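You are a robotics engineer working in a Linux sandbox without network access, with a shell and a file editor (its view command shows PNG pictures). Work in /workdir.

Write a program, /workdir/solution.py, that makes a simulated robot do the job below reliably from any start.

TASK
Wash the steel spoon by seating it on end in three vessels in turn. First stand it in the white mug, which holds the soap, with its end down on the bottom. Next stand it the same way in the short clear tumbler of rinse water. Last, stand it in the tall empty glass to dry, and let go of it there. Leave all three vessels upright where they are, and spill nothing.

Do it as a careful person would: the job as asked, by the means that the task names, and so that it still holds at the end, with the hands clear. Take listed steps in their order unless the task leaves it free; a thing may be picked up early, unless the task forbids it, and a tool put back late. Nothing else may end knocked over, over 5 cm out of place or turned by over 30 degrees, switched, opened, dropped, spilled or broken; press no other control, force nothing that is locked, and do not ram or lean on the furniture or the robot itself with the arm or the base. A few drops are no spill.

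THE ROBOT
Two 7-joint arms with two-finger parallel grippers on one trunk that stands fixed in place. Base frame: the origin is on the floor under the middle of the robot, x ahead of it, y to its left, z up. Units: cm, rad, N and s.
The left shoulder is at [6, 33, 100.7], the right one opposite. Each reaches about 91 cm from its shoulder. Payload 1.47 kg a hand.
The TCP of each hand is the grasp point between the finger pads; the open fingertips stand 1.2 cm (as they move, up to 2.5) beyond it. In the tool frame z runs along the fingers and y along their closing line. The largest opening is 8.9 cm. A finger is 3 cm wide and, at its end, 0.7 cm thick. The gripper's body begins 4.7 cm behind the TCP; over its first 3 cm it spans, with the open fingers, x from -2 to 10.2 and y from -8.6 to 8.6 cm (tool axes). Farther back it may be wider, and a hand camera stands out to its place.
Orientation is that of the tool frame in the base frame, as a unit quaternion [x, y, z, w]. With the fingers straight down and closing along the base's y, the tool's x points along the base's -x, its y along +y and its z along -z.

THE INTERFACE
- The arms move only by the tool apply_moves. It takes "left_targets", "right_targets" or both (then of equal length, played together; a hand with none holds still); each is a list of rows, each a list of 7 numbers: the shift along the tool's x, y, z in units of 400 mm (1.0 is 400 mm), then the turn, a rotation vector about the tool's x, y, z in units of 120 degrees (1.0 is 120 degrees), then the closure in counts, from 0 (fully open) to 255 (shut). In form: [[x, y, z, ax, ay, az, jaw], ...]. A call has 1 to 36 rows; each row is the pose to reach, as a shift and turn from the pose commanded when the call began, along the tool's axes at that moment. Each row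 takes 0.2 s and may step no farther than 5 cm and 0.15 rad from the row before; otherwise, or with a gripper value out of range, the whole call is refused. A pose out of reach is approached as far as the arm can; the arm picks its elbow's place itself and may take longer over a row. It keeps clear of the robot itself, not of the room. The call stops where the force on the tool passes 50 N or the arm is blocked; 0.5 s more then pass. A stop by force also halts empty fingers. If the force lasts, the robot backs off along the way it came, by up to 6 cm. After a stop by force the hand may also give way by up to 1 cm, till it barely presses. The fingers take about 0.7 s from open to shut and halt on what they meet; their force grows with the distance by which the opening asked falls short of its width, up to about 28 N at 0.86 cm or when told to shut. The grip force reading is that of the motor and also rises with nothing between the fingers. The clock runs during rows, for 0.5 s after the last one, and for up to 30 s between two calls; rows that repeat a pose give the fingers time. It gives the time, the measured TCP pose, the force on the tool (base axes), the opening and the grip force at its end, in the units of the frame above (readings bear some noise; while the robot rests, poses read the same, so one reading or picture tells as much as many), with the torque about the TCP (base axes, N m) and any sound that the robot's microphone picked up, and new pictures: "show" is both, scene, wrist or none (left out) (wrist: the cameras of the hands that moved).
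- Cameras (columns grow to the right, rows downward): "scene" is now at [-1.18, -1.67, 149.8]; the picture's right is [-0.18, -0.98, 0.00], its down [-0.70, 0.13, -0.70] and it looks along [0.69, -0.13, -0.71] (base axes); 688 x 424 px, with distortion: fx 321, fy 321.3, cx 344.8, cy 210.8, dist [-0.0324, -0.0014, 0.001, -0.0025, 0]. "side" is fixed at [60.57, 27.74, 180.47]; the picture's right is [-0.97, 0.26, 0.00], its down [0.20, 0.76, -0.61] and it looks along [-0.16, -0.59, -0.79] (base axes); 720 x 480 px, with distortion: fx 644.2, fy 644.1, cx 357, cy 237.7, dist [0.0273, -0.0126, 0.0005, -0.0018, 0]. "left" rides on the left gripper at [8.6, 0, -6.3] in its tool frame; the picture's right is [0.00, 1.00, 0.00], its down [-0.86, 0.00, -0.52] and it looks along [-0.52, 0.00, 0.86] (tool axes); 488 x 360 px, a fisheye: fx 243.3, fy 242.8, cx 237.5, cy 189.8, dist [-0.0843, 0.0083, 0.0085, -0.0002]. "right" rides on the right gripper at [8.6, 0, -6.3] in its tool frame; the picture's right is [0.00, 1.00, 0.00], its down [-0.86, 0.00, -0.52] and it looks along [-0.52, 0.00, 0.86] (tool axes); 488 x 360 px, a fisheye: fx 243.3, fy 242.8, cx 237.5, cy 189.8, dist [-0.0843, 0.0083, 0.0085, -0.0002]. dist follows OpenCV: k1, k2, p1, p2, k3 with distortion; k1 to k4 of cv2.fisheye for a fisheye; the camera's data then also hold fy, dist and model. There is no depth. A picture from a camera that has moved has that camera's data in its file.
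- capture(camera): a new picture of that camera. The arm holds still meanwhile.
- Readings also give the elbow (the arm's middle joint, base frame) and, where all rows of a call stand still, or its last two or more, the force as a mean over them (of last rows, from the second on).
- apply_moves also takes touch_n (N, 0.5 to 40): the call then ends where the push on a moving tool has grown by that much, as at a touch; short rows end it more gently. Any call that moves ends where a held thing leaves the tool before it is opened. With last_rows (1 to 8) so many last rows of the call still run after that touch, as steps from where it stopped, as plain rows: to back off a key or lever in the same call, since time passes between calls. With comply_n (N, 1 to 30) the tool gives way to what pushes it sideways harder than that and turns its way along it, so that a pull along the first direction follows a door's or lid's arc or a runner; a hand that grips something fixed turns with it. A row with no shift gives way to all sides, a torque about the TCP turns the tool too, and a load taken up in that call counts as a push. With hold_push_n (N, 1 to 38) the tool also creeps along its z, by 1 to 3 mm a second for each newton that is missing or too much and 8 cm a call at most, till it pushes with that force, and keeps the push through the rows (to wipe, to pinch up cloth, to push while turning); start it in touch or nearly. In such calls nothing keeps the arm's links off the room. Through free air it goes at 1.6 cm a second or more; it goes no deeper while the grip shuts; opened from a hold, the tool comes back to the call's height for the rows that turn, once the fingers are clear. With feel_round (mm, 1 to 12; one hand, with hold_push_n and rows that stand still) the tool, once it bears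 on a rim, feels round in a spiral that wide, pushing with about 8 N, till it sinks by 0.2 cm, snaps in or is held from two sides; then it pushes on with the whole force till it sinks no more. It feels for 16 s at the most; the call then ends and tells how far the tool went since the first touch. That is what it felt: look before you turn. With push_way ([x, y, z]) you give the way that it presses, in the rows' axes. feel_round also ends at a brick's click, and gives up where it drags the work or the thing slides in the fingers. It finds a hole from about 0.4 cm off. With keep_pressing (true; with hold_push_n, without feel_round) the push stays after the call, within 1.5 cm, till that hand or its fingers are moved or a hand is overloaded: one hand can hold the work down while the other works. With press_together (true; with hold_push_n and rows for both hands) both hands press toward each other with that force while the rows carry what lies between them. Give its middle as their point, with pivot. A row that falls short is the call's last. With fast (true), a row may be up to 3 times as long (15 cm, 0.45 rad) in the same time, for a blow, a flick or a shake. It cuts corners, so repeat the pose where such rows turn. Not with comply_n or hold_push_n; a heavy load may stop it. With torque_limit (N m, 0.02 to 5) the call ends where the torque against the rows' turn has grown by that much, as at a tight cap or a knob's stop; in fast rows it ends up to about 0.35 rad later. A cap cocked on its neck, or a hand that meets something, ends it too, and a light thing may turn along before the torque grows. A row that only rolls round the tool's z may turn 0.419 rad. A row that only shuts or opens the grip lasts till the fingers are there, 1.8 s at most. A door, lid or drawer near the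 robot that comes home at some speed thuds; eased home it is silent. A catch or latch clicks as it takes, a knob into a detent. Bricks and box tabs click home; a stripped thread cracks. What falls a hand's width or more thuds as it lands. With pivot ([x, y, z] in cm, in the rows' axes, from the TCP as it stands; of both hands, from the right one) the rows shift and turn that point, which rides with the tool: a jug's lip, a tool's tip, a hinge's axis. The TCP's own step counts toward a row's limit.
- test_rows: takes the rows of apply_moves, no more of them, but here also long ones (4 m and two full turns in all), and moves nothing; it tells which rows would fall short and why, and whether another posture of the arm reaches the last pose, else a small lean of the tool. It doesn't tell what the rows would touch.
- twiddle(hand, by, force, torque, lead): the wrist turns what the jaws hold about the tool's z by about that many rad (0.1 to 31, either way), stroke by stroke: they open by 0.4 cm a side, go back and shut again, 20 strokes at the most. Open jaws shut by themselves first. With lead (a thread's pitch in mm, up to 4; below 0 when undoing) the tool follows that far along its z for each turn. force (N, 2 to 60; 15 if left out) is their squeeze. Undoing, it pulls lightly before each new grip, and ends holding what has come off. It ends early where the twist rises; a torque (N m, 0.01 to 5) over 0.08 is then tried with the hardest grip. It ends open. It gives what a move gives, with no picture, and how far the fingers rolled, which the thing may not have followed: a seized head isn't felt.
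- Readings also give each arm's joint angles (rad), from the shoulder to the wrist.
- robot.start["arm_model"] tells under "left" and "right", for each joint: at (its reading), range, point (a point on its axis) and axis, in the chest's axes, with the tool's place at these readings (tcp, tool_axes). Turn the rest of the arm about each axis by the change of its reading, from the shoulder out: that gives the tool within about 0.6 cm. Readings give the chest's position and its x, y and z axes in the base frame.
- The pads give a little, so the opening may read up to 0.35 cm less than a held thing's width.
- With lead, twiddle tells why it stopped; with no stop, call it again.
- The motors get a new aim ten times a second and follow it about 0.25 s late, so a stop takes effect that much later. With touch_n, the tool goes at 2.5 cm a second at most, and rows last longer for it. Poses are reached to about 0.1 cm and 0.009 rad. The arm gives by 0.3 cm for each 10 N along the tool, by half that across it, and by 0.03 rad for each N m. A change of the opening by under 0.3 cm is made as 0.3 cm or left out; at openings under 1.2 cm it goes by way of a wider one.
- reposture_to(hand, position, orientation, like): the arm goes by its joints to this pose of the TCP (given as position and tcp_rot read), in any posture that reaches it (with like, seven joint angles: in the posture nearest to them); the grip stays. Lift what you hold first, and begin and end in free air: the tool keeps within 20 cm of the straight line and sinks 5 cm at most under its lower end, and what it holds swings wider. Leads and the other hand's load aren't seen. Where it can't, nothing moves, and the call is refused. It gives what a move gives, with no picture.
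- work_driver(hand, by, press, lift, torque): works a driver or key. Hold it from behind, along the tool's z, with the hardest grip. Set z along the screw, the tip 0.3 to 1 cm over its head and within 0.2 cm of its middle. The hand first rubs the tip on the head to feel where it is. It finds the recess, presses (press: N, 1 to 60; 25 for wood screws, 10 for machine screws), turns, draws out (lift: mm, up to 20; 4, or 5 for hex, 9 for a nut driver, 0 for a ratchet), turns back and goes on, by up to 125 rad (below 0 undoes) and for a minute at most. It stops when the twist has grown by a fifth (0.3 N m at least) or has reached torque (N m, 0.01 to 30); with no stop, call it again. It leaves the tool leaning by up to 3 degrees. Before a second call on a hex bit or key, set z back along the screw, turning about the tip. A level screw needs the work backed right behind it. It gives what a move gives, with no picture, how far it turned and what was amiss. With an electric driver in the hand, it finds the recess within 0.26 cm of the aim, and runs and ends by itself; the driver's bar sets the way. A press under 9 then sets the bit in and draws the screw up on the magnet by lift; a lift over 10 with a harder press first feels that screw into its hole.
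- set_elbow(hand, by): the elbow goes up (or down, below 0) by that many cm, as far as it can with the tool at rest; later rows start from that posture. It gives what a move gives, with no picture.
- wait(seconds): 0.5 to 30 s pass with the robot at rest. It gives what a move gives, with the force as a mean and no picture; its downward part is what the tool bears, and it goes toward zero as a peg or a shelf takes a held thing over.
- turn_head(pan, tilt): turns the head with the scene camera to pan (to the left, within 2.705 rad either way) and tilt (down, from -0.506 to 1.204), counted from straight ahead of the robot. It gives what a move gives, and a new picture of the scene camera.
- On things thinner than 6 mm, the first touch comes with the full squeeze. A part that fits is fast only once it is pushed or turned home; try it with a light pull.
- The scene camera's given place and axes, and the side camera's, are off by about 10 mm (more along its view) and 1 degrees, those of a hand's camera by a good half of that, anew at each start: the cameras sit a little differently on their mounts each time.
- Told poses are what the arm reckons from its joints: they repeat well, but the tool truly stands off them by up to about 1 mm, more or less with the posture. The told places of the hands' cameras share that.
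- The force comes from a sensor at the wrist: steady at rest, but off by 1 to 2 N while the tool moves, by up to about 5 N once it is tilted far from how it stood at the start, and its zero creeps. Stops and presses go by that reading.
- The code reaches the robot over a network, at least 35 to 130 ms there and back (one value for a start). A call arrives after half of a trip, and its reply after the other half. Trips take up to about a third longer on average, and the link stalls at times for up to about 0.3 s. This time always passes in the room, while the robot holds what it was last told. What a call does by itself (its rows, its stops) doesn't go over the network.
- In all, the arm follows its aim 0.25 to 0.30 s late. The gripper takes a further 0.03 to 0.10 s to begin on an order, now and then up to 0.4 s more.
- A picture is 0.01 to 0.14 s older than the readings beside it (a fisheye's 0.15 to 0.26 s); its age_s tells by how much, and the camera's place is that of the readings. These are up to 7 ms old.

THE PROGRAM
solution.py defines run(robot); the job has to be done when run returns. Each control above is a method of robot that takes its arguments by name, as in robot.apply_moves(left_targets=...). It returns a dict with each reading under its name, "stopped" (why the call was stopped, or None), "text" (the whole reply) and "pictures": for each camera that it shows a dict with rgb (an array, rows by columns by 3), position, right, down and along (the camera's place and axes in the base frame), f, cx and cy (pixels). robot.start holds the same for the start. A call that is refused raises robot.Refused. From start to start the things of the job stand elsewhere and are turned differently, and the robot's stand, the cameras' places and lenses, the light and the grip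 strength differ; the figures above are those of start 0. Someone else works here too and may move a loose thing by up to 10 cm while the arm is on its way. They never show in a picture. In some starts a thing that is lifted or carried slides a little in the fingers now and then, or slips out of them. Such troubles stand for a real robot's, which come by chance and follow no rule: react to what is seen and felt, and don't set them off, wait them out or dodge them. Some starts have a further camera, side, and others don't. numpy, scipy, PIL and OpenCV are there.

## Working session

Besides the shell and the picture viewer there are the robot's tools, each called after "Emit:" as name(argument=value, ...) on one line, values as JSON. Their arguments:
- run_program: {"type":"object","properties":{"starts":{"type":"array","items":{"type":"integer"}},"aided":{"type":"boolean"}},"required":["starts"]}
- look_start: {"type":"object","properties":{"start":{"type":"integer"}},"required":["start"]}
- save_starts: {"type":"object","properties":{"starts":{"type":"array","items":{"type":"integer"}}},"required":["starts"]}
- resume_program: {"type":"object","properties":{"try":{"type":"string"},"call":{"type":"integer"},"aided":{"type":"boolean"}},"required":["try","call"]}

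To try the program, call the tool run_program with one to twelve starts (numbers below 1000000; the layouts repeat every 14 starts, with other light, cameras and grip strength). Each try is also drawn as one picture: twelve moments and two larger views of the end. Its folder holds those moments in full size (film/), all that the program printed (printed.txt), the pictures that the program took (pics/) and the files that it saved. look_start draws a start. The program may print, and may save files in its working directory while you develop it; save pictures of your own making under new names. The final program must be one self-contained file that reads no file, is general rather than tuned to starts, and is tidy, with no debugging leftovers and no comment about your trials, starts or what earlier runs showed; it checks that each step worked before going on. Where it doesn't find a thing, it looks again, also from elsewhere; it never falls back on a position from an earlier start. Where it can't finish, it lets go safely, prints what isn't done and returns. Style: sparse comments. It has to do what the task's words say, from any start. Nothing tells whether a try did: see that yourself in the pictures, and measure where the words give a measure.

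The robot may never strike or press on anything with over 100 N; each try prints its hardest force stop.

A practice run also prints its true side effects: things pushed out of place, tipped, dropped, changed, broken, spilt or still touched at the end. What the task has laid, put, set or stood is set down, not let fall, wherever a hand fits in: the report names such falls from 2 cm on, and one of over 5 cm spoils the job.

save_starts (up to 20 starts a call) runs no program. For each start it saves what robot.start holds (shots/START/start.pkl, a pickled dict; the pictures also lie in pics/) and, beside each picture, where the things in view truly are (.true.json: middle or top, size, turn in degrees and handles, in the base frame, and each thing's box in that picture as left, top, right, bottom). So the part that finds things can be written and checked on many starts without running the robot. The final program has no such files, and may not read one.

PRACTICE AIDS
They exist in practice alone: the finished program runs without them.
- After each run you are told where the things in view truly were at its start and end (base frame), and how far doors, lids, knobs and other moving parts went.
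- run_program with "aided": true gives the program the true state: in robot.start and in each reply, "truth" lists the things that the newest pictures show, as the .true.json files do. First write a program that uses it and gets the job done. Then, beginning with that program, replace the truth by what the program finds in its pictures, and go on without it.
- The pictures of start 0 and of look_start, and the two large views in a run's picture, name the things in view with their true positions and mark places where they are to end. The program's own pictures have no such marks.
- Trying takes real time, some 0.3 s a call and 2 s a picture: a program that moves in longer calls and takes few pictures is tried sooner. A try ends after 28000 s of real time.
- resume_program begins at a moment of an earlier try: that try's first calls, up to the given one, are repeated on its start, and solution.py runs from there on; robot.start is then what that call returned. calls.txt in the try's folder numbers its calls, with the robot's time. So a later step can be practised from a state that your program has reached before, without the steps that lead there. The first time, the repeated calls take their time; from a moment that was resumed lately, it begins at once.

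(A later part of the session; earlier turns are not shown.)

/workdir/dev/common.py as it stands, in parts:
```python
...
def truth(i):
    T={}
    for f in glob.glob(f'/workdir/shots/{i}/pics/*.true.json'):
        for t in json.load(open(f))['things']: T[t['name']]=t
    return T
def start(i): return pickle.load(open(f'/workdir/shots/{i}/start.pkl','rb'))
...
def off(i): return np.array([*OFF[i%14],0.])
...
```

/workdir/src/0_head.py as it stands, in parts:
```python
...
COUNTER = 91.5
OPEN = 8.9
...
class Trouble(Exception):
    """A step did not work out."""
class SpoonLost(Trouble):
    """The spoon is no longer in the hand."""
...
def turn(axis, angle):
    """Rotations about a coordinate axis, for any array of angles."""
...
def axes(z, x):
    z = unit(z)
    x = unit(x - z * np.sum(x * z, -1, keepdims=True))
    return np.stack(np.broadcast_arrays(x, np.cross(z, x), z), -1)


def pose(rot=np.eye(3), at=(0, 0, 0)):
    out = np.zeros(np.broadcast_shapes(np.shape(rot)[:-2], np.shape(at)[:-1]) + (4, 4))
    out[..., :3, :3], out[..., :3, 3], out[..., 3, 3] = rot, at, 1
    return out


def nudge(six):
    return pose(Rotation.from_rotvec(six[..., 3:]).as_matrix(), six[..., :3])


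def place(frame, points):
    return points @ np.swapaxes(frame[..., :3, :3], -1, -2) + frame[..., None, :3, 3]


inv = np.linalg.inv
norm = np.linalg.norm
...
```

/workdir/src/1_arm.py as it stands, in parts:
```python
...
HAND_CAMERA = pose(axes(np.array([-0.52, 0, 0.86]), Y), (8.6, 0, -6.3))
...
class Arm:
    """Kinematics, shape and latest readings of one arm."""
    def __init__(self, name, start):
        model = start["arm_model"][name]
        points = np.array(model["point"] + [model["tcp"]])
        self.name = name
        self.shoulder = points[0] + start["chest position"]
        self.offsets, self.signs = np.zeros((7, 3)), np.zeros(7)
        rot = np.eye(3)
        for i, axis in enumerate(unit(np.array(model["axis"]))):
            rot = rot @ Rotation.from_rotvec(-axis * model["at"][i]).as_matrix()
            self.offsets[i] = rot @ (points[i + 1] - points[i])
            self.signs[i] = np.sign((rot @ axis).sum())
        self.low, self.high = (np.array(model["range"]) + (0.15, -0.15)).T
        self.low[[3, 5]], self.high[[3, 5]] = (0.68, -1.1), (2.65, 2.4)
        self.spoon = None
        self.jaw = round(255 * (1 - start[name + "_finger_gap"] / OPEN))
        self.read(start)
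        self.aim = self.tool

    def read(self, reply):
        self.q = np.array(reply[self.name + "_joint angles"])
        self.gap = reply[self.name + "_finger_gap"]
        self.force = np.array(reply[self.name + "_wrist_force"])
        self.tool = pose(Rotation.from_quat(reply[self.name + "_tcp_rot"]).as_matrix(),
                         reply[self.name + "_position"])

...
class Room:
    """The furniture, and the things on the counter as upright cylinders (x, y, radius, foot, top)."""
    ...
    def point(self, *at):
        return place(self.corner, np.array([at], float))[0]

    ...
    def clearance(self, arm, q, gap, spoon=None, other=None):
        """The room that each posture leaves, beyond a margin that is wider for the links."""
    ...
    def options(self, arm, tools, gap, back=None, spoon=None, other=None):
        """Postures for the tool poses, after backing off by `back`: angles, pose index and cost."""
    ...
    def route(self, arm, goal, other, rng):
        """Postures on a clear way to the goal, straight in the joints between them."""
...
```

View /workdir/dev/m0.png

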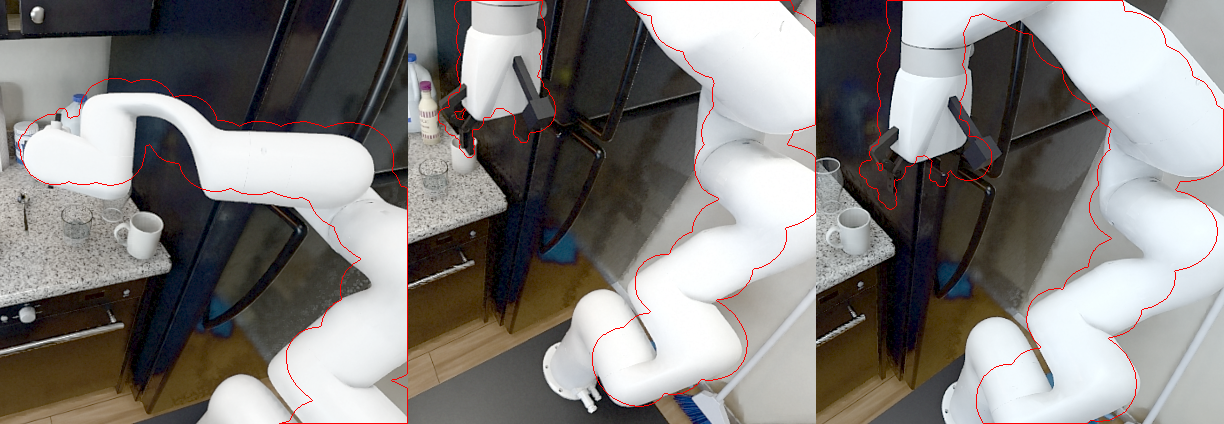

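```bash
cd /workdir/src
cat > 2_cam.py <<'E'
# ---------------------------------------------------------------- pictures

def blur(image, sigma):
    return cv2.GaussianBlur(np.asarray(image, np.float32), (0, 0), sigma)


class View:
    """A picture with its camera model, and a mask of what the robot itself does not hide."""

    def __init__(self, name, picture, mounts, body):
        self.name, self.lens, self.mounts, self.body = name, picture, mounts, body
        rot = Rotation.from_matrix(np.column_stack([picture[k] for k in ("right", "down", "along")]))
        self.told = pose(rot.as_matrix(), picture["position"])
        self.rgb = np.asarray(picture["rgb"], np.float32)
        self.gray = self.rgb.mean(2)
        self.clear = self.unhidden()

    @property
    def frame(self):
        return self.told @ self.mounts.get(self.name, np.eye(4))

    def pixels(self, points):
        x, y, z = np.moveaxis(place(inv(self.frame), points), -1, 0)
        k = list(self.lens.get("dist", ())) + [0] * 5
        radial = np.hypot(x, y) + 1e-9
        angle = np.arctan2(radial, z)
        if self.lens.get("model") == "fisheye":
            bent = np.minimum(angle, 1.5)
            scale = angle * np.polyval([k[3], k[2], k[1], k[0], 1], bent ** 2) / radial
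            u, v = x * scale, y * scale
        else:
            r = np.tan(np.minimum(angle, 1.1))
            a, b = x * r / radial, y * r / radial
            scale = np.polyval([k[4], k[1], k[0], 1], r * r)
            u = a * scale + 2 * k[2] * a * b + k[3] * (r * r + 2 * a * a)
            v = b * scale + 2 * k[3] * a * b + k[2] * (r * r + 2 * b * b)
        return np.stack([u * self.lens["f"] + self.lens["cx"],
                         v * self.lens.get("fy", self.lens["f"]) + self.lens["cy"]], -1).astype(np.float32)

    def outline(self, centre, radius):
        ray = centre - self.frame[:3, 3]
        ring = turn(2, np.arange(24) * np.pi / 12) @ X
        grown = radius / np.sqrt(max(1 - (radius / norm(ray)) ** 2, 0.05))
        return self.pixels(place(pose(axes(ray, X + 0.31 * Y), centre), grown * ring)).round().astype(np.int32)

    def unhidden(self):
        eye, along = self.frame[:3, 3], self.frame[:3, 2]
        mask = np.zeros(self.gray.shape, np.float32)
        cv2.fillPoly(mask, [self.outline(eye + along, np.sin(1.06))], 1)
        for centre, radius in zip(*self.body):
            if (centre - eye) @ along > 0.25 * norm(centre - eye):
                cv2.fillPoly(mask, [self.outline(centre, radius)], 0)
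        mask[:3] = mask[-3:] = mask[:, :3] = mask[:, -3:] = 0
        return mask

    def sample(self, image, points):
        """The image's values at an array of points, and whether each is in sight."""
        uv = self.pixels(points)
        seen = cv2.remap(self.clear, uv, None, cv2.INTER_NEAREST)
        return cv2.remap(image, uv, None, cv2.INTER_LINEAR, borderMode=cv2.BORDER_REPLICATE), seen

    def grain(self, points):
        """The size of a pixel at the points."""
        return norm(points - self.frame[:3, 3], axis=-1) / self.lens["f"]


def sheet(frame, low, high, step, height=0.0):
    """A level grid of points."""
    x, y = np.meshgrid(np.arange(low[0], high[0], step), np.arange(low[1], high[1], step), indexing="ij")
    return place(frame, np.stack([x, y, np.full_like(x, height)], -1))


def summit(score):
    return np.unravel_index(np.argmax(score), score.shape)


def find_corner(views, guess, span, yaws, step):
    """The corner where the light stone ends, ahead and to the right, and how plain it is."""
    edge, band, reach = int(36 / step), int(3 / step), span + 3
    best = (-np.inf, guess)
    for yaw in yaws:
        frame = guess @ pose(turn(2, yaw))
        grid = sheet(frame, (-reach, -reach), (reach + 36, reach + 36), step)
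        stone, weight = 0, 0
        for view in views:
            light, seen = view.sample(view.rgb.min(2), grid)
            if seen.mean() > 0.05:
                stone = stone + seen * np.clip(2.5 * light / np.percentile(light[seen > 0], 90) - 0.7, 0, 1)
                weight = weight + seen
        if np.ndim(weight) == 0:
            continue
        sums = [cv2.integral(np.float64(a)) for a in (stone, weight)]
        i, j = np.mgrid[band:band + int(2 * span / step), band:band + int(2 * span / step)]

        def mean(a, b, c, d):
            total, count = (s[i + b, j + d] - s[i + a, j + d] - s[i + b, j + c] + s[i + a, j + c] for s in sums)
            return (total + 10) / (count + 20)

        front = mean(0, band, 0, edge) - mean(-band, 0, 0, edge)
        right = mean(0, edge, 0, band) - mean(0, edge, -band, 0)
        score = (front + right + np.minimum(front, right)) / 3 * mean(0, edge, 0, edge) ** (span > 10)
        at = summit(score)
        if score[at] > best[0]:
            best = (score[at], pose(frame[:3, :3], grid[i[at], j[at]] - frame[:3, :2].sum(1) * step / 2))
    return best[1], best[0]


def speckle(view, grid, step):
    """The stone's pattern as the view shows it on a grid."""
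    gray, seen = view.sample(view.gray, grid)
    ray = grid - view.frame[:3, 3]
    seen *= view.grain(grid) * norm(ray, axis=-1) / np.abs(ray[..., 2]) < 0.55
    return (blur(gray, 0.2 / step) + 5) / (blur(gray, 0.7 / step) + 5) - 1, seen


def pattern_matches(views, corner, slack):
    """Pairs of places on the counter where two views show the same bit of its pattern."""
    step, half = 0.2, 16
    wide = half + int(slack / step)
    grid = sheet(corner, (-slack, -slack), (46 + slack, 46 + slack), step)
    maps = [speckle(view, grid, step) for view in views]
    for a, b in combinations(range(len(views)), 2):
        (first, seen_first), (second, seen_second) = maps[a], maps[b]
        for i, j in product(range(wide, len(grid) - wide, 28), repeat=2):
            patch = np.s_[i - half:i + half, j - half:j + half]
            if min(seen_first[patch].mean(), seen_second[patch].mean()) < 0.95:
                continue
            around = second[i - wide:i + wide, j - wide:j + wide]
            fit = cv2.matchTemplate(np.tanh(8 * around), np.tanh(8 * first[patch]), cv2.TM_CCOEFF_NORMED)
            u, v = np.add(summit(fit[1:-1, 1:-1]), 1)
            lines = fit[u - 1:u + 2, v].copy(), fit[u, v - 1:v + 2].copy()
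            fit[max(u - 4, 0):u + 5, max(v - 4, 0):v + 5] = 0
            if lines[0][1] > max(0.5, fit.max() + 0.15):
                fine = [(p - r) / (2 * (p + r - 2 * q) - 1e-9) for p, q, r in lines]
                shift = (np.array([u, v]) + fine - (wide - half)) * step
                yield a, b, grid[i, j], grid[i, j] + corner[:3, :2] @ shift


def calibrate(views, mounts, corner):
    """Correct how each camera sits on its mount, so that all views of the counter agree."""
    names = sorted({view.name for view in views})
    doubt = np.array([[1.5] * 3 + [0.02] * 3 if name == "scene" else [0.6] * 3 + [0.012] * 3 for name in names])
    camera = np.array([names.index(view.name) for view in views])
    told = np.array([view.told for view in views])
    errors = np.zeros(doubt.size)
    for slack in (6, 2):
        matches = list(pattern_matches(views, corner, slack))
        if len(matches) < 30:
            raise Trouble("the pictures of the counter do not match")
        which = np.array([m[:2] for m in matches])
        undo = inv(np.array([view.frame for view in views]))[which]
        rays = place(undo, np.array([m[2:] for m in matches])[..., None, :])

        def misfit(errors):
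            frames = (told @ nudge(errors.reshape(-1, 6) * doubt)[camera])[which]
            eye = frames[..., :3, 3]
            ray = place(frames, rays)[..., 0, :] - eye
            hit = eye[..., :2] + ray[..., :2] * (COUNTER - eye[..., 2:]) / ray[..., 2:]
            return np.concatenate([(hit[:, 0] - hit[:, 1]).ravel() / 0.12, 0.5 * errors])

        errors = least_squares(misfit, errors, loss="soft_l1").x
        result = least_squares(misfit, errors, loss="cauchy")
        errors = result.x
        mounts.update(zip(names, nudge(errors.reshape(-1, 6) * doubt)))
    for view in views:
        view.clear = view.unhidden()
    return 0.12 * np.median(np.abs(result.fun))


E
cat > 4_job.py <<'E'
# ---------------------------------------------------------------- the job

# Where each hand's camera stands and what it looks at, from the counter's corner.
SURVEY = {
    "left": [((6, 30, 36), (16, 22, 0)), ((26, 32, 29), (25, 22, 0)),
             ((10, 17, 31), (14, 14, 0)), ((14, 46, 32), (20, 38, 0))],
    "right": [((6, 20, 34), (16, 20, 0)), ((25, 16, 29), (26, 17, 0)), ((15, 32, 28), (20, 30, 0))],
}
LOOKOUT = {"left": ((4, 54, 32), (18, 20, 6)), "right": ((-6, 12, 32), (18, 22, 6))}


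class Robot:
    """Checked moves and pictures."""

    def __init__(self, robot):
        self.robot = robot
        self.rng = np.random.default_rng(0)
        self.arms = {name: Arm(name, robot.start) for name in ("left", "right")}
        self.mounts = {}
        self.room = None

    def other(self, arm):
        return self.arms["left" if arm.name == "right" else "right"]

    def call(self, control, **arguments):
        reply = getattr(self.robot, control)(**arguments)
        for arm in self.arms.values():
            arm.read(reply)
        stopped = reply["stopped"] or ""
        if stopped or control == "reposture_to" or "out of reach" in reply["text"]:
            for arm in self.arms.values():
                if arguments.get("hand") == arm.name or arm.name + "_targets" in arguments:
                    arm.aim = arm.tool
        if "left the tool" in stopped:
            raise SpoonLost("the spoon slipped out")
        return stopped

    def view(self, name, picture):
        balls = [arm.balls(arm.q, arm.gap) for arm in self.arms.values()]
        return View(name, picture, self.mounts, [np.concatenate(part) for part in zip(*balls)])

    def look(self, *names):
        return [self.view(name, self.robot.capture(camera=name)["pictures"][name]) for name in names]

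    def go(self, arm, goal):
        """Take the arm to a posture, round everything that is known."""
        for _ in range(4):
            try:
                for q in self.room.route(arm, goal, self.other(arm), self.rng):
                    for part in np.linspace(arm.q, q, int(np.abs(q - arm.q)[:6].max() / 0.8) + 2)[1:]:
                        self.reposture(arm, part)
                return
            except self.robot.Refused:
                continue
        raise Trouble(f"the {arm.name} arm cannot go there")

    def reposture(self, arm, q):
        tool = arm.frames(q)[7]
        stopped = self.call("reposture_to", hand=arm.name, position=tool[:3, 3].tolist(), like=q.tolist(),
                            orientation=Rotation.from_matrix(tool[:3, :3]).as_quat().tolist())
        if stopped:
            raise Trouble(f"the {arm.name} arm was stopped: {stopped}")

    def slide(self, arm, tool, step=1.5, **options):
        """Move the tool straight to a pose nearby. Gives the reason of a stop."""
        change = inv(arm.aim) @ tool
        shift, spin = change[:3, 3], Rotation.from_matrix(change[:3, :3]).as_rotvec()
        count = int(np.clip(np.ceil(max(norm(shift) / step, norm(spin) / 0.08)), 1, 35))
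        rows = [[*(part * shift / 40).tolist(), *(part * spin / np.radians(120)).tolist(), arm.jaw]
                for part in [*np.arange(1, count + 1) / count, 1]]
        arm.aim = tool
        return self.call("apply_moves", **{arm.name + "_targets": rows}, **options)

    def shift(self, arm, by, **options):
        return self.slide(arm, pose(at=by) @ arm.aim, **options)

    def grip(self, arm, *gaps):
        jaws = [int(np.clip(round(255 * (1 - gap / OPEN)), 0, 255)) for gap in gaps]
        arm.jaw = jaws[-1]
        self.call("apply_moves", **{arm.name + "_targets": [[0] * 6 + [jaw] for jaw in jaws + jaws[-1:]]})

    def aim_camera(self, arm, eye, target):
        """Bring a hand's camera as near to a place as it gets, looking at the target."""
        count = 500
        eyes = eye + self.rng.normal(size=(count, 3)) * np.linspace(0.5, 9, count)[:, None]
        roll = turn(2, self.rng.uniform(0, 2 * np.pi, count))
        tools = pose(axes(target - eyes, X + Y) @ roll, eyes) @ inv(HAND_CAMERA)
        q, index, cost = self.room.options(arm, tools, arm.gap, other=self.other(arm))
        if len(q) == 0:
            raise Trouble(f"no place for the {arm.name} camera")
        room = self.room.clearance(arm, q, arm.gap, other=self.other(arm))
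        cost += 0.15 * norm(eyes - eye, axis=1)[index] + 0.3 * np.maximum(4 - room, 0)
        self.go(arm, q[np.argmin(cost + 0.2 * norm(q - arm.q, axis=1))])
        self.call("wait", seconds=0.5)

    def watch(self, arm, station):
        self.aim_camera(arm, *(self.room.point(*at) for at in station))

    def find_room(self):
        views = [self.view(name, picture) for name, picture in self.robot.start["pictures"].items()
                 if name != "side"]
        for pan in (-0.3, 0.3, -0.8, None):
            corner, plain = find_corner(views, pose(at=(50, -30, COUNTER)), 40, np.linspace(-0.3, 0.3, 13), 0.5)
            if plain > 0.25:
                break
            if pan is None:
                raise Trouble("the counter was not found")
            self.call("turn_head", pan=pan, tilt=0.7)
            views += self.look("scene")
        self.room = Room(corner)
        ray = self.room.point(18, 22, 8) - self.robot.start["pictures"]["scene"]["position"]
        self.call("turn_head", pan=float(np.arctan2(ray[1], ray[0])), tilt=float(np.arctan2(-ray[2], norm(ray[:2]))))


E
cd ../dev; cat > rec.py <<'E'


import pickle as _pk, time as _time, traceback as _tb
class _Rec:
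    def __init__(s,r):
        s.r=r; s.start=r.start; s.Refused=r.Refused; s.log=[('start',{},r.start)]; s.truth={t['name']:t for t in r.start.get('truth',[])}
    def __getattr__(s,n):
        def f(**k):
            try: r=getattr(s.r,n)(**k)
            except s.r.Refused as e:
                print('REFUSED',len(s.log),n,str(e)[:300]); raise
            s.log.append((n,k,r)); s.truth.update({t['name']:t for t in r.get('truth',[])})
            if n=='reposture_to':
                d=np.array(r[k['hand']+'_joint angles'])-k['like']
                if np.abs(d).max()>.25: print('  posture off',len(s.log)-1,d.round(2),np.round(k['like'],2))
            odd=[l for l in r['text'].split('\n') if not l.startswith(('left_','right_','chest','head','time','taken')) and 'joints allow' not in l and 'as much as was asked' not in l]
            if odd: print('  !',len(s.log)-1,n,r.get('time'),odd)
            return r
        return f
_run=run
_REC=None
def dbg(*a):
    print('[%d]'%(len(_REC.log)-1),*[np.round(x,2) if isinstance(x,(np.ndarray,float,np.floating)) else x for x in a])
def note(tag,**k): _REC.notes.append((len(_REC.log)-1,tag,k))
def run(robot):
    global _REC
    np.set_printoptions(suppress=True,linewidth=200)
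    _REC=r=_Rec(robot); r.notes=[]; t=_time.time(); c=_time.process_time()
    import io,contextlib
    buf=io.StringIO()
    try:
        with contextlib.redirect_stdout(buf): _run(r)
    finally:
        _pk.dump((r.log,r.notes),open('log.pkl','wb')); open('out.txt','w').write(buf.getvalue())
        print('\n'.join(l[:200] for l in buf.getvalue().split('\n') if l and not l.startswith('['))[-900:]); print('real %.0f cpu %.0f'%(_time.time()-t,_time.process_time()-c))
E
cat > e4.py <<'E'
def run(robot):
    J=Robot(robot); J.find_room(); dbg(J.room.corner[:2,3],J.room.corner[1,0]); V=[]
    for h in ('left','right'):
        a=J.arms[h]
        for s in SURVEY[h]+[LOOKOUT[h]]:
            J.watch(a,s); V+=J.look(h); dbg(h,s[0],place(inv(J.room.corner),V[-1].frame[None,:3,3]),a.q)
    V+=J.look('scene')
    print(calibrate(V,J.mounts,J.room.corner))
E
cat ../src/0_head.py ../src/1_arm.py ../src/2_cam.py ../src/4_job.py e4.py rec.py > ../solution.py
cat > lib.py <<'E'
from common import *; from show import grid; import time,os
np.set_printoptions(suppress=True,linewidth=200,precision=2)
exec(''.join(open(f).read() for f in sorted(glob.glob('/workdir/src/[0-9]_*.py'))))
def dbg(*a): pass
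def note(*a,**k): pass
class Fake:
    def __init__(s,st): s.start=st
E
python3 -c "
from lib import *
for i in range(20):
    J=Robot(Fake(start(i))); V=[J.view(n,p) for n,p in start(i)['pictures'].items() if n!='side']; t=time.time()
    c,pl=find_corner(V,pose(at=(50,-30,COUNTER)),40,np.linspace(-.3,.3,13),.5); print(i,c[:2,3]-off(i)[:2]-[42,-38],round(c[1,0],2),round(pl,2),round(time.time()-t,1))
"
```

```text
0 [-1.25  0.25] 0.0 0.63 0.7
1 [-0.75  0.75] 0.0 0.58 0.6
2 [-1.75  0.75] 0.0 0.63 0.6
3 [-2.75 -0.25] 0.0 0.59 0.6
4 [-1.25  0.25] 0.0 0.52 0.6
5 [-1.75  0.75] 0.0 0.54 0.6
6 [-0.75 -0.75] 0.0 0.56 0.6
7 [-0.75 -0.25] 0.0 0.49 0.6
8 [-0.25  0.25] 0.0 0.48 0.6
9 [-1.25  1.25] 0.0 0.45 0.6
10 [-1.63  0.47] -0.05 0.49 0.6
11 [-0.75 -0.75] 0.0 0.59 0.6
12 [-0.75  0.25] 0.0 0.57 0.6
13 [-0.75  0.75] 0.0 0.57 0.6
14 [-1.75  0.25] 0.0 0.56 0.6
15 [-1.25  0.25] 0.0 0.61 0.6
16 [-1.25 -0.25] 0.0 0.56 0.6
17 [-1.75  0.25] 0.0 0.61 0.6
18 [-0.75  0.25] 0.0 0.5 0.6
19 [-1.25  0.25] 0.0 0.53 0.6
```

Emit:
run_program(starts=[3,13,9,0], aided=true)

```text
start 3: the program ran to its end; ended at 43 s after 33 calls; force stops 0; side effects: none; picture: runs/005_start3/film.png
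truly, at the start (base frame, cm): spoon middle [82.3, 14.1, 92.4], turned -173.0 degrees; mug middle [67.7, -9.8, 96.2], turned -5.0 degrees; tumbler middle [64.2, 10.2, 96.1], turned -94.0 degrees; tall glass middle [82.8, 2.4, 99.0], turned 53.0 degrees; freezer door middle [51.3, -49.9, 143.8], turned to 0.0 degrees (shut 0.0, open 78.0)
truly, at the end (base frame, cm): spoon middle [82.3, 14.1, 92.4], turned -173.0 degrees; mug middle [67.7, -9.8, 96.2], turned -5.0 degrees; tumbler middle [64.2, 10.2, 96.1], turned -94.0 degrees; tall glass middle [82.8, 2.4, 99.0], turned 53.0 degrees; black pot middle [70.6, 44.5, 96.8], turned -163.0 degrees; dishwasher power button middle [60.4, 31.0, 78.9], slid to -0.0 (shut 0.0, open 0.2); dishwasher program dial middle [59.5, 25.0, 79.5], turned to 0.0 degrees (shut 0.0, open 240.0); colander middle [95.3, 41.5, 98.5], turned -148.0 degrees; lid middle [96.2, -3.0, 111.7], turned -158.0 degrees
truly, parts that move: freezer door turns from 0 (shut) to 78 (open) degrees: 0 at the start, 0 to 0 on the way, 0 at the end; dishwasher program dial turns from 0 (shut) to 240 (open) degrees: 0 at the start, 0 to 0 on the way, 0 at the end; dishwasher power button slides from 0 (shut) to 2 (open) mm: -0 at the start, -0 to -0 on the way, -0 at the end; dishwasher start button slides from 0 (shut) to 2 (open) mm: -0 at the start, -0 to -0 on the way, -0 at the end
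  posture off 30 [ 0.04 -0.16  0.19  0.03 -0.26 -0.08  0.12] [ 1.7   1.05 -1.82  1.16  0.63  1.44  2.01]
0.06346598253325908
real 58 cpu 6

start 13: the program ran to its end; ended at 42 s after 34 calls; force stops 0; side effects: none; picture: runs/005_start13/film.png
truly, at the start (base frame, cm): spoon middle [57.0, -9.0, 92.4], turned 180.0 degrees; mug middle [53.4, -33.4, 96.2], turned -98.0 degrees; tumbler middle [40.3, -36.5, 96.1], turned -84.0 degrees; tall glass middle [58.4, -19.7, 99.0], turned 169.0 degrees; black pot middle [50.6, 14.5, 96.8], turned -163.0 degrees
truly, at the end (base frame, cm): spoon middle [57.0, -9.0, 92.4], turned 180.0 degrees; mug middle [53.4, -33.4, 96.2], turned -98.0 degrees; tumbler middle [40.3, -36.5, 96.1], turned -84.0 degrees; tall glass middle [58.4, -19.7, 99.0], turned 169.0 degrees; black pot middle [50.6, 14.5, 96.8], turned -163.0 degrees; dishwasher power button middle [40.4, 1.0, 78.9], slid to -0.0 (shut 0.0, open 0.2); dishwasher program dial middle [39.5, -5.0, 79.5], turned to 0.0 degrees (shut 0.0, open 240.0); lid middle [76.2, -33.0, 111.7], turned -158.0 degrees; dishwasher start button middle [40.4, -33.0, 78.9], slid to -0.0 (shut 0.0, open 0.2); colander middle [75.3, 11.5, 98.5], turned -148.0 degrees; dressing bottle middle [76.2, -33.0, 101.9], turned -158.0 degrees
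truly, parts that move: dishwasher program dial turns from 0 (shut) to 240 (open) degrees: 0 at the start, 0 to 0 on the way, 0 at the end; dishwasher power button slides from 0 (shut) to 2 (open) mm: -0 at the start, -0 to -0 on the way, -0 at the end; dishwasher start button slides from 0 (shut) to 2 (open) mm: -0 at the start, -0 to -0 on the way, -0 at the end
0.05578509383902386
real 58 cpu 6

start 9: the program ran to its end; ended at 43 s after 36 calls; force stops 0; side effects: none; picture: runs/005_start9/film.png
truly, at the start (base frame, cm): spoon middle [71.7, -9.7, 92.4], turned 0.0 degrees; mug middle [49.5, -34.9, 96.2], turned 72.0 degrees; tumbler middle [56.2, -20.8, 96.1], turned -136.0 degrees; tall glass middle [63.5, -34.1, 99.0], turned 121.0 degrees; black pot middle [55.6, 14.5, 96.8], turned -163.0 degrees
truly, at the end (base frame, cm): spoon middle [71.7, -9.7, 92.4], turned 0.0 degrees; mug middle [49.5, -34.9, 96.2], turned 72.0 degrees; tumbler middle [56.2, -20.8, 96.1], turned -136.0 degrees; tall glass middle [63.5, -34.1, 99.0], turned 121.0 degrees; black pot middle [55.6, 14.5, 96.8], turned -163.0 degrees; dishwasher power button middle [45.4, 1.0, 78.9], slid to -0.0 (shut 0.0, open 0.2); dishwasher program dial middle [44.5, -5.0, 79.5], turned to 0.0 degrees (shut 0.0, open 240.0); lid middle [81.2, -33.0, 111.7], turned -158.0 degrees; dressing bottle middle [81.2, -33.0, 101.9], turned -158.0 degrees; colander middle [80.3, 11.5, 98.5], turned -148.0 degrees
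truly, parts that move: dishwasher program dial turns from 0 (shut) to 240 (open) degrees: 0 at the start, 0 to 0 on the way, 0 at the end; dishwasher power button slides from 0 (shut) to 2 (open) mm: -0 at the start, -0 to -0 on the way, -0 at the end
0.04546304868748052
real 62 cpu 7

start 0: the program ran to its end; ended at 43 s after 32 calls; force stops 0; side effects: none; picture: runs/005_start0/film.png
truly, at the start (base frame, cm): spoon middle [68.9, -17.5, 92.4], turned -6.0 degrees; mug middle [48.5, -27.3, 96.2], turned 85.0 degrees; tumbler middle [47.4, -12.6, 96.1], turned -142.0 degrees; tall glass middle [65.6, -30.2, 99.0], turned 143.0 degrees; black pot middle [55.6, 19.5, 96.8], turned -163.0 degrees
truly, at the end (base frame, cm): spoon middle [68.9, -17.5, 92.4], turned -6.0 degrees; mug middle [48.5, -27.3, 96.2], turned 85.0 degrees; tumbler middle [47.4, -12.6, 96.1], turned -142.0 degrees; tall glass middle [65.6, -30.2, 99.0], turned 143.0 degrees; black pot middle [55.6, 19.5, 96.8], turned -163.0 degrees; dishwasher power button middle [45.4, 6.0, 78.9], slid to -0.0 (shut 0.0, open 0.2); dishwasher program dial middle [44.5, 0.0, 79.5], turned to 0.0 degrees (shut 0.0, open 240.0); lid middle [81.2, -28.0, 111.7], turned -158.0 degrees; dishwasher start button middle [45.4, -28.0, 78.9], slid to -0.0 (shut 0.0, open 0.2); colander middle [80.3, 16.5, 98.5], turned -148.0 degrees; dressing bottle middle [81.2, -28.0, 101.9], turned -158.0 degrees
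truly, parts that move: dishwasher program dial turns from 0 (shut) to 240 (open) degrees: 0 at the start, 0 to 0 on the way, 0 at the end; dishwasher power button slides from 0 (shut) to 2 (open) mm: -0 at the start, -0 to -0 on the way, -0 at the end; dishwasher start button slides from 0 (shut) to 2 (open) mm: -0 at the start, -0 to -0 on the way, -0 at the end
0.0491053156642316
real 58 cpu 6
```

```bash
cd /workdir; ls runs; cat runs/*_start3/out.txt | cut -c1-200
```

```text
002_start9
003_start9
004_start9
005_start0
005_start13
005_start3
005_start9
[1] [ 54.25 -13.25] 0.0
[5] left (6, 30, 36) [[ 6.06 29.62 36.13]] [ 0.4   0.36 -0.6   1.21  0.95  1.63 -2.01]
[8] left (26, 32, 29) [[27.38 29.83 34.18]] [ 0.33  0.64 -0.39  0.83  0.62  1.23 -0.3 ]
[11] left (10, 17, 31) [[10.83 16.24 34.07]] [ 0.29  0.38 -0.07  1.19  0.6   1.3  -1.32]
[14] left (14, 46, 32) [[12.53 45.94 33.62]] [-0.1   0.19 -0.2   1.55  0.91  1.24 -1.59]
[17] left (4, 54, 32) [[ 5.3  53.32 33.09]] [ 0.15 -0.35 -0.31  2.21  1.21  0.72 -0.64]
[22] right (6, 20, 34) [[ 5.83 19.8  34.36]] [ 1.91  0.62 -1.49  1.66  0.3   0.67  0.41]
[26] right (25, 16, 29) [[20.97 15.18 33.07]] [ 1.17  1.16 -1.78  0.96  1.31  1.27  0.1 ]
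[29] right (15, 32, 28) [[11.48 30.11 35.31]] [ 1.4   1.11 -1.74  1.01  1.29  1.18 -0.22]
  posture off 30 [ 0.04 -0.16  0.19  0.03 -0.26 -0.08  0.12] [ 1.7   1.05 -1.82  1.16  0.63  1.44  2.01]
[32] right (-6, 12, 32) [[-5.49 12.64 33.32]] [ 1.74  0.89 -1.63  1.19  0.38  1.35  2.13]
0.06346598253325908
```

```bash
cd /workdir/dev; cat >> lib.py <<'E'
def load(run):
    log,notes=pickle.load(open(glob.glob(f'/workdir/runs/{run}/log.pkl')[0],'rb'))
    J=Robot(Fake(log[0][2])); V=[]; T={}
    for n,(name,k,r) in enumerate(log):
        if 'left_position' in r:
            for a in J.arms.values(): a.read(r)
        T={**T,**{t['name']:t for t in r.get('truth',[])}}
        if name=='capture':
            v=J.view(k['camera'],r['pictures'][k['camera']]); v.n=n; v.T=T; v.tools={h:a.tool for h,a in J.arms.items()}; V.append(v)
    J.i=int(run.split('start')[1]); J.room=Room(pose(at=off(J.i)+[42,-38,91.5])); J.log=log; J.notes=notes
    return J,V
def u8(a): return np.ascontiguousarray(np.clip(a,0,255).astype(np.uint8)[...,::-1] if a.ndim==3 else cv2.cvtColor(np.clip(a,0,255).astype(np.uint8),cv2.COLOR_GRAY2BGR))
E
python3 -c "
from lib import *
for run in ('005_start0','005_start9','005_start3','005_start13'):
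    J,V=load(run); D=[]
    for n,k,r in J.log:
        if n=='reposture_to':
            a=J.arms[k['hand']]; D.append(norm(a.balls(np.array(k['like']),0)[0]-a.balls(np.array(r[a.name+'_joint angles']),0)[0],axis=1).max())
    print(np.array(D)); calibrate(V,J.mounts,J.room.corner)
    print({n:(m[:3,3],np.degrees(Rotation.from_matrix(m[:3,:3]).as_rotvec())) for n,m in J.mounts.items()})
    c,p=find_corner([v for v in V if v.name!='scene'],J.room.corner,5,np.linspace(-.06,.06,13),.25); print((inv(J.room.corner)@c)[:2,3],c[1,0],p)
cv2.imwrite('m0.png',grid([u8(v.rgb*(.6+.4*v.clear[...,None])+(1-v.clear[...,None])*[40,0,0])[:360,100*(v.name=='scene'):][:,:488] for v in V[:4]+V[5:]],3))
"
```

```text
[0.35 0.19 0.11 0.29 0.23 0.56 0.3  0.65 0.17 1.11 0.66 0.14]
{'left': (array([-0.4 ,  0.15, -0.57]), array([ 0.17,  0.39, -0.31])), 'right': (array([-0.17,  0.08,  0.58]), array([ 0.28, -0.2 ,  0.4 ])), 'scene': (array([ 0.37, -0.56,  1.23]), array([0.34, 0.44, 0.21]))}
[ 0.38 -0.12] 0.0 0.6752976774142946
[0.82 0.16 0.19 0.1  0.16 0.14 0.25 0.15 0.25 0.76 0.35 0.75 1.23 1.2  0.98 1.65]
{'left': (array([-1.01,  0.96, -0.08]), array([ 0.6 , -0.1 , -0.48])), 'right': (array([0.34, 0.2 , 1.75]), array([0.11, 0.1 , 0.05])), 'scene': (array([ 0.18, -0.58, -1.41]), array([ 0.39,  0.44, -0.39]))}
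[0.38 0.12] 0.0 0.5571704261170373
[0.2  0.13 0.11 0.33 0.23 0.12 0.69 0.84 0.5  0.9  1.27 1.33 4.38]
{'left': (array([-0.5 ,  0.35, -0.26]), array([-0.03,  0.82, -0.2 ])), 'right': (array([ 0.17, -0.21, -0.24]), array([ 0.28,  0.16, -0.97])), 'scene': (array([-0.72,  0.52,  2.22]), array([0.58, 0.14, 0.45]))}
[0.13 0.12] -0.00999983333416666 0.5969764617835206
[0.39 0.1  0.24 0.35 0.43 0.25 0.64 0.47 0.29 0.25 0.3  0.59 0.19 0.14]
{'left': (array([-1.05, -0.07,  0.01]), array([-0.08,  0.55, -0.62])), 'right': (array([-0.39, -0.59, -0.24]), array([-0.61,  0.11,  0.47])), 'scene': (array([-0.21, -0.41,  0.63]), array([0.72, 0.3 , 0.59]))}
[0.38 0.12] 0.0 0.6925039535399408
```

View /workdir/dev/m0.png

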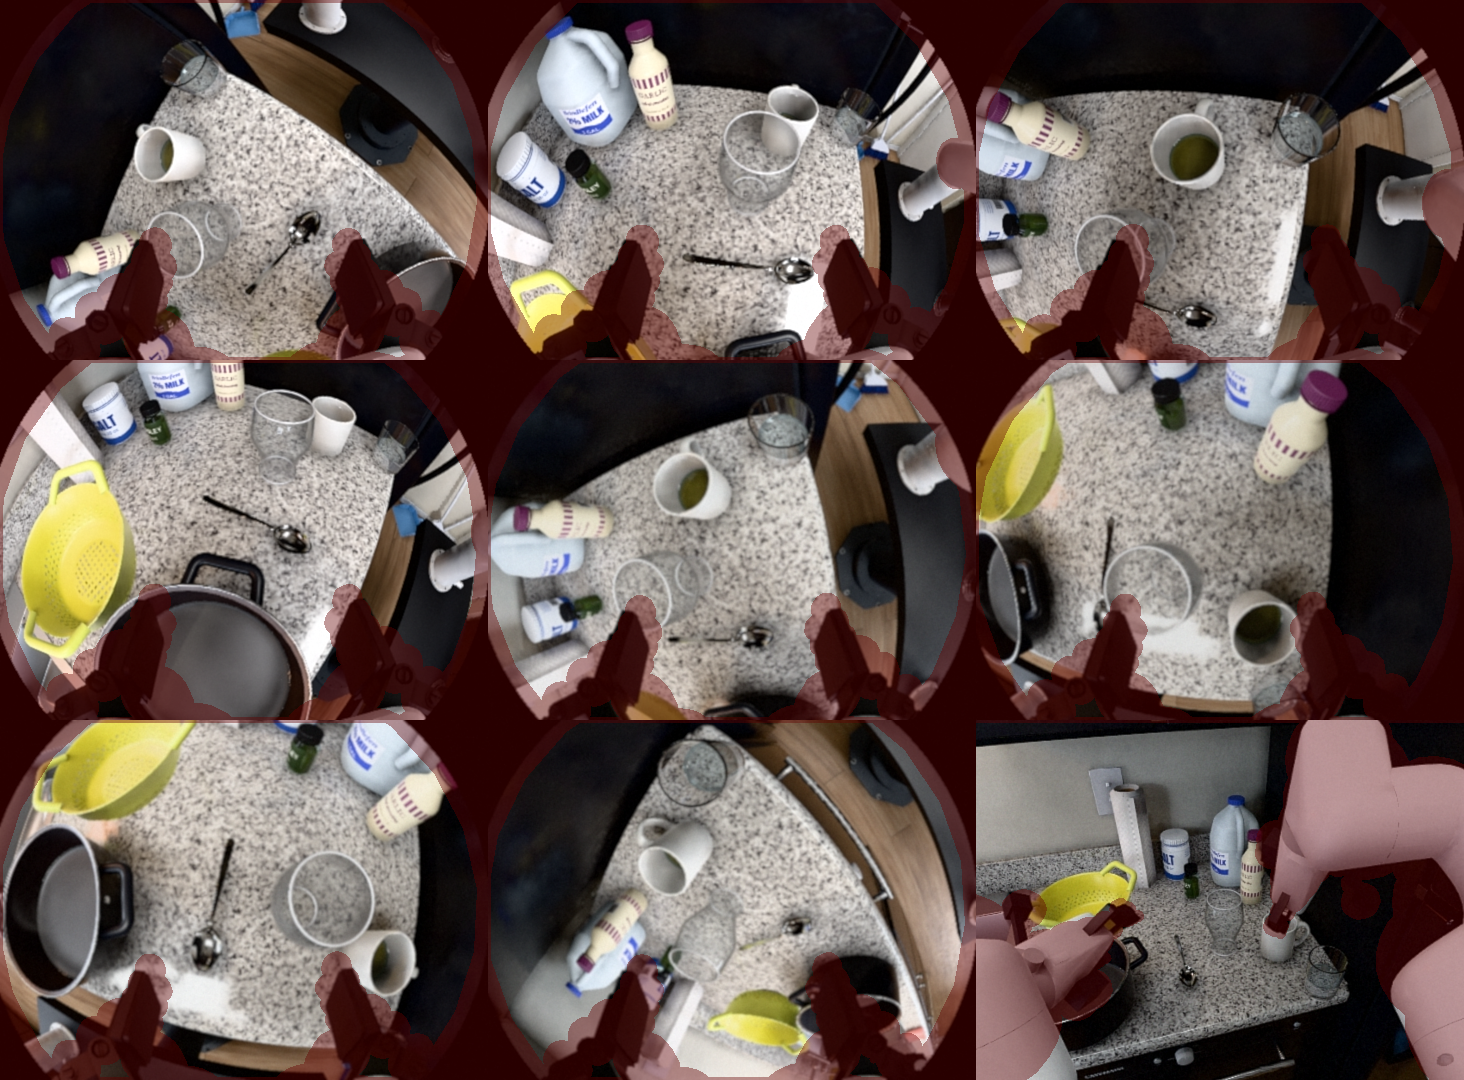

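```bash
cd /workdir/dev; cat >> lib.py <<'E'
def loadc(run,n=10):
    J,V=load(run); f=f'/workdir/dev/cal_{run}.pkl'
    if os.path.exists(f):
        J.mounts.update(pickle.load(open(f,'rb')))
    else: calibrate(V[:n],J.mounts,J.room.corner); pickle.dump(J.mounts,open(f,'wb'))
    for v in V: v.clear=v.unhidden()
    return J,V
def tpos(T,n):
    c=np.array(T[n]['centre'][:2]); a=np.radians(T[n]['yaw'])
    return c-(n=='mug')*1.85*np.array([np.cos(a),np.sin(a)])
def tspoon(T): return pose(turn(2,np.radians(T['spoon']['yaw'])),[*T['spoon']['centre'][:2],91.5])@pose(at=(-9.45,0,0))
E
python3 -c "
from lib import *
ims=[]
for run in ('005_start0','005_start13'):
    J,V=loadc(run); T=V[-1].T
    for n,h in (('mug',9.45),('tumbler',9.1),('tall glass',14.85),('black pot',10.5),('colander',10)):
        k=1 if h!=10.5 and h!=10 else 3
        g=sheet(pose(at=[*tpos(T,n),91.5]),(-6*k,-6*k),(6*k,6*k),.05*k,h); a=0;w=1e-6
        for v in V:
            im,s=v.sample(v.rgb,g); s=s/v.grain(g)**2; a=a+im*s[...,None]; w=w+s
        im=u8(a/w[...,None]); 
        for t in range(0,360,30): cv2.circle(im,(int(120+80*np.cos(np.radians(t))),int(120+80*np.sin(np.radians(t)))),1,(0,0,255),-1)
        ims.append(im)
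top=grid(ims,5); ims=[]
# spoon: sharpest height per slice
for run in ('005_start9','005_start13'):
    J,V=loadc(run); S=tspoon(V[-1].T)
    for h in (.2,.6,1.,1.4):
        g=sheet(S,(-.5,-2.5),(19.5,2.5),1/30,h); a=0;w=1e-6
        for v in V[:9]:
            im,s=v.sample(v.rgb,g); s=s/v.grain(g)**2; a=a+im*s[...,None]; w=w+s
        ims.append(u8(a/w[...,None]).transpose(1,0,2))
for v in (V[3],V[4]):
    x,z=np.meshgrid(np.arange(-.5,19.5,1/30),np.arange(3.5,-1.5,-1/30)); im=u8(v.sample(v.rgb,place(S,np.stack([x,0*x,z],-1)))[0]); print(place(inv(S),v.frame[None,:3,3]))
    for zz in (0,1,2): im[int((3.5-zz)*30),::6]=(0,0,255)
    ims.append(im)
cv2.imwrite('m0.png',np.vstack([top,grid(ims,2)]))
"
```

```text
[[ 16.82 -13.42  33.64]]
[[ 27.   -20.97  32.12]]
```

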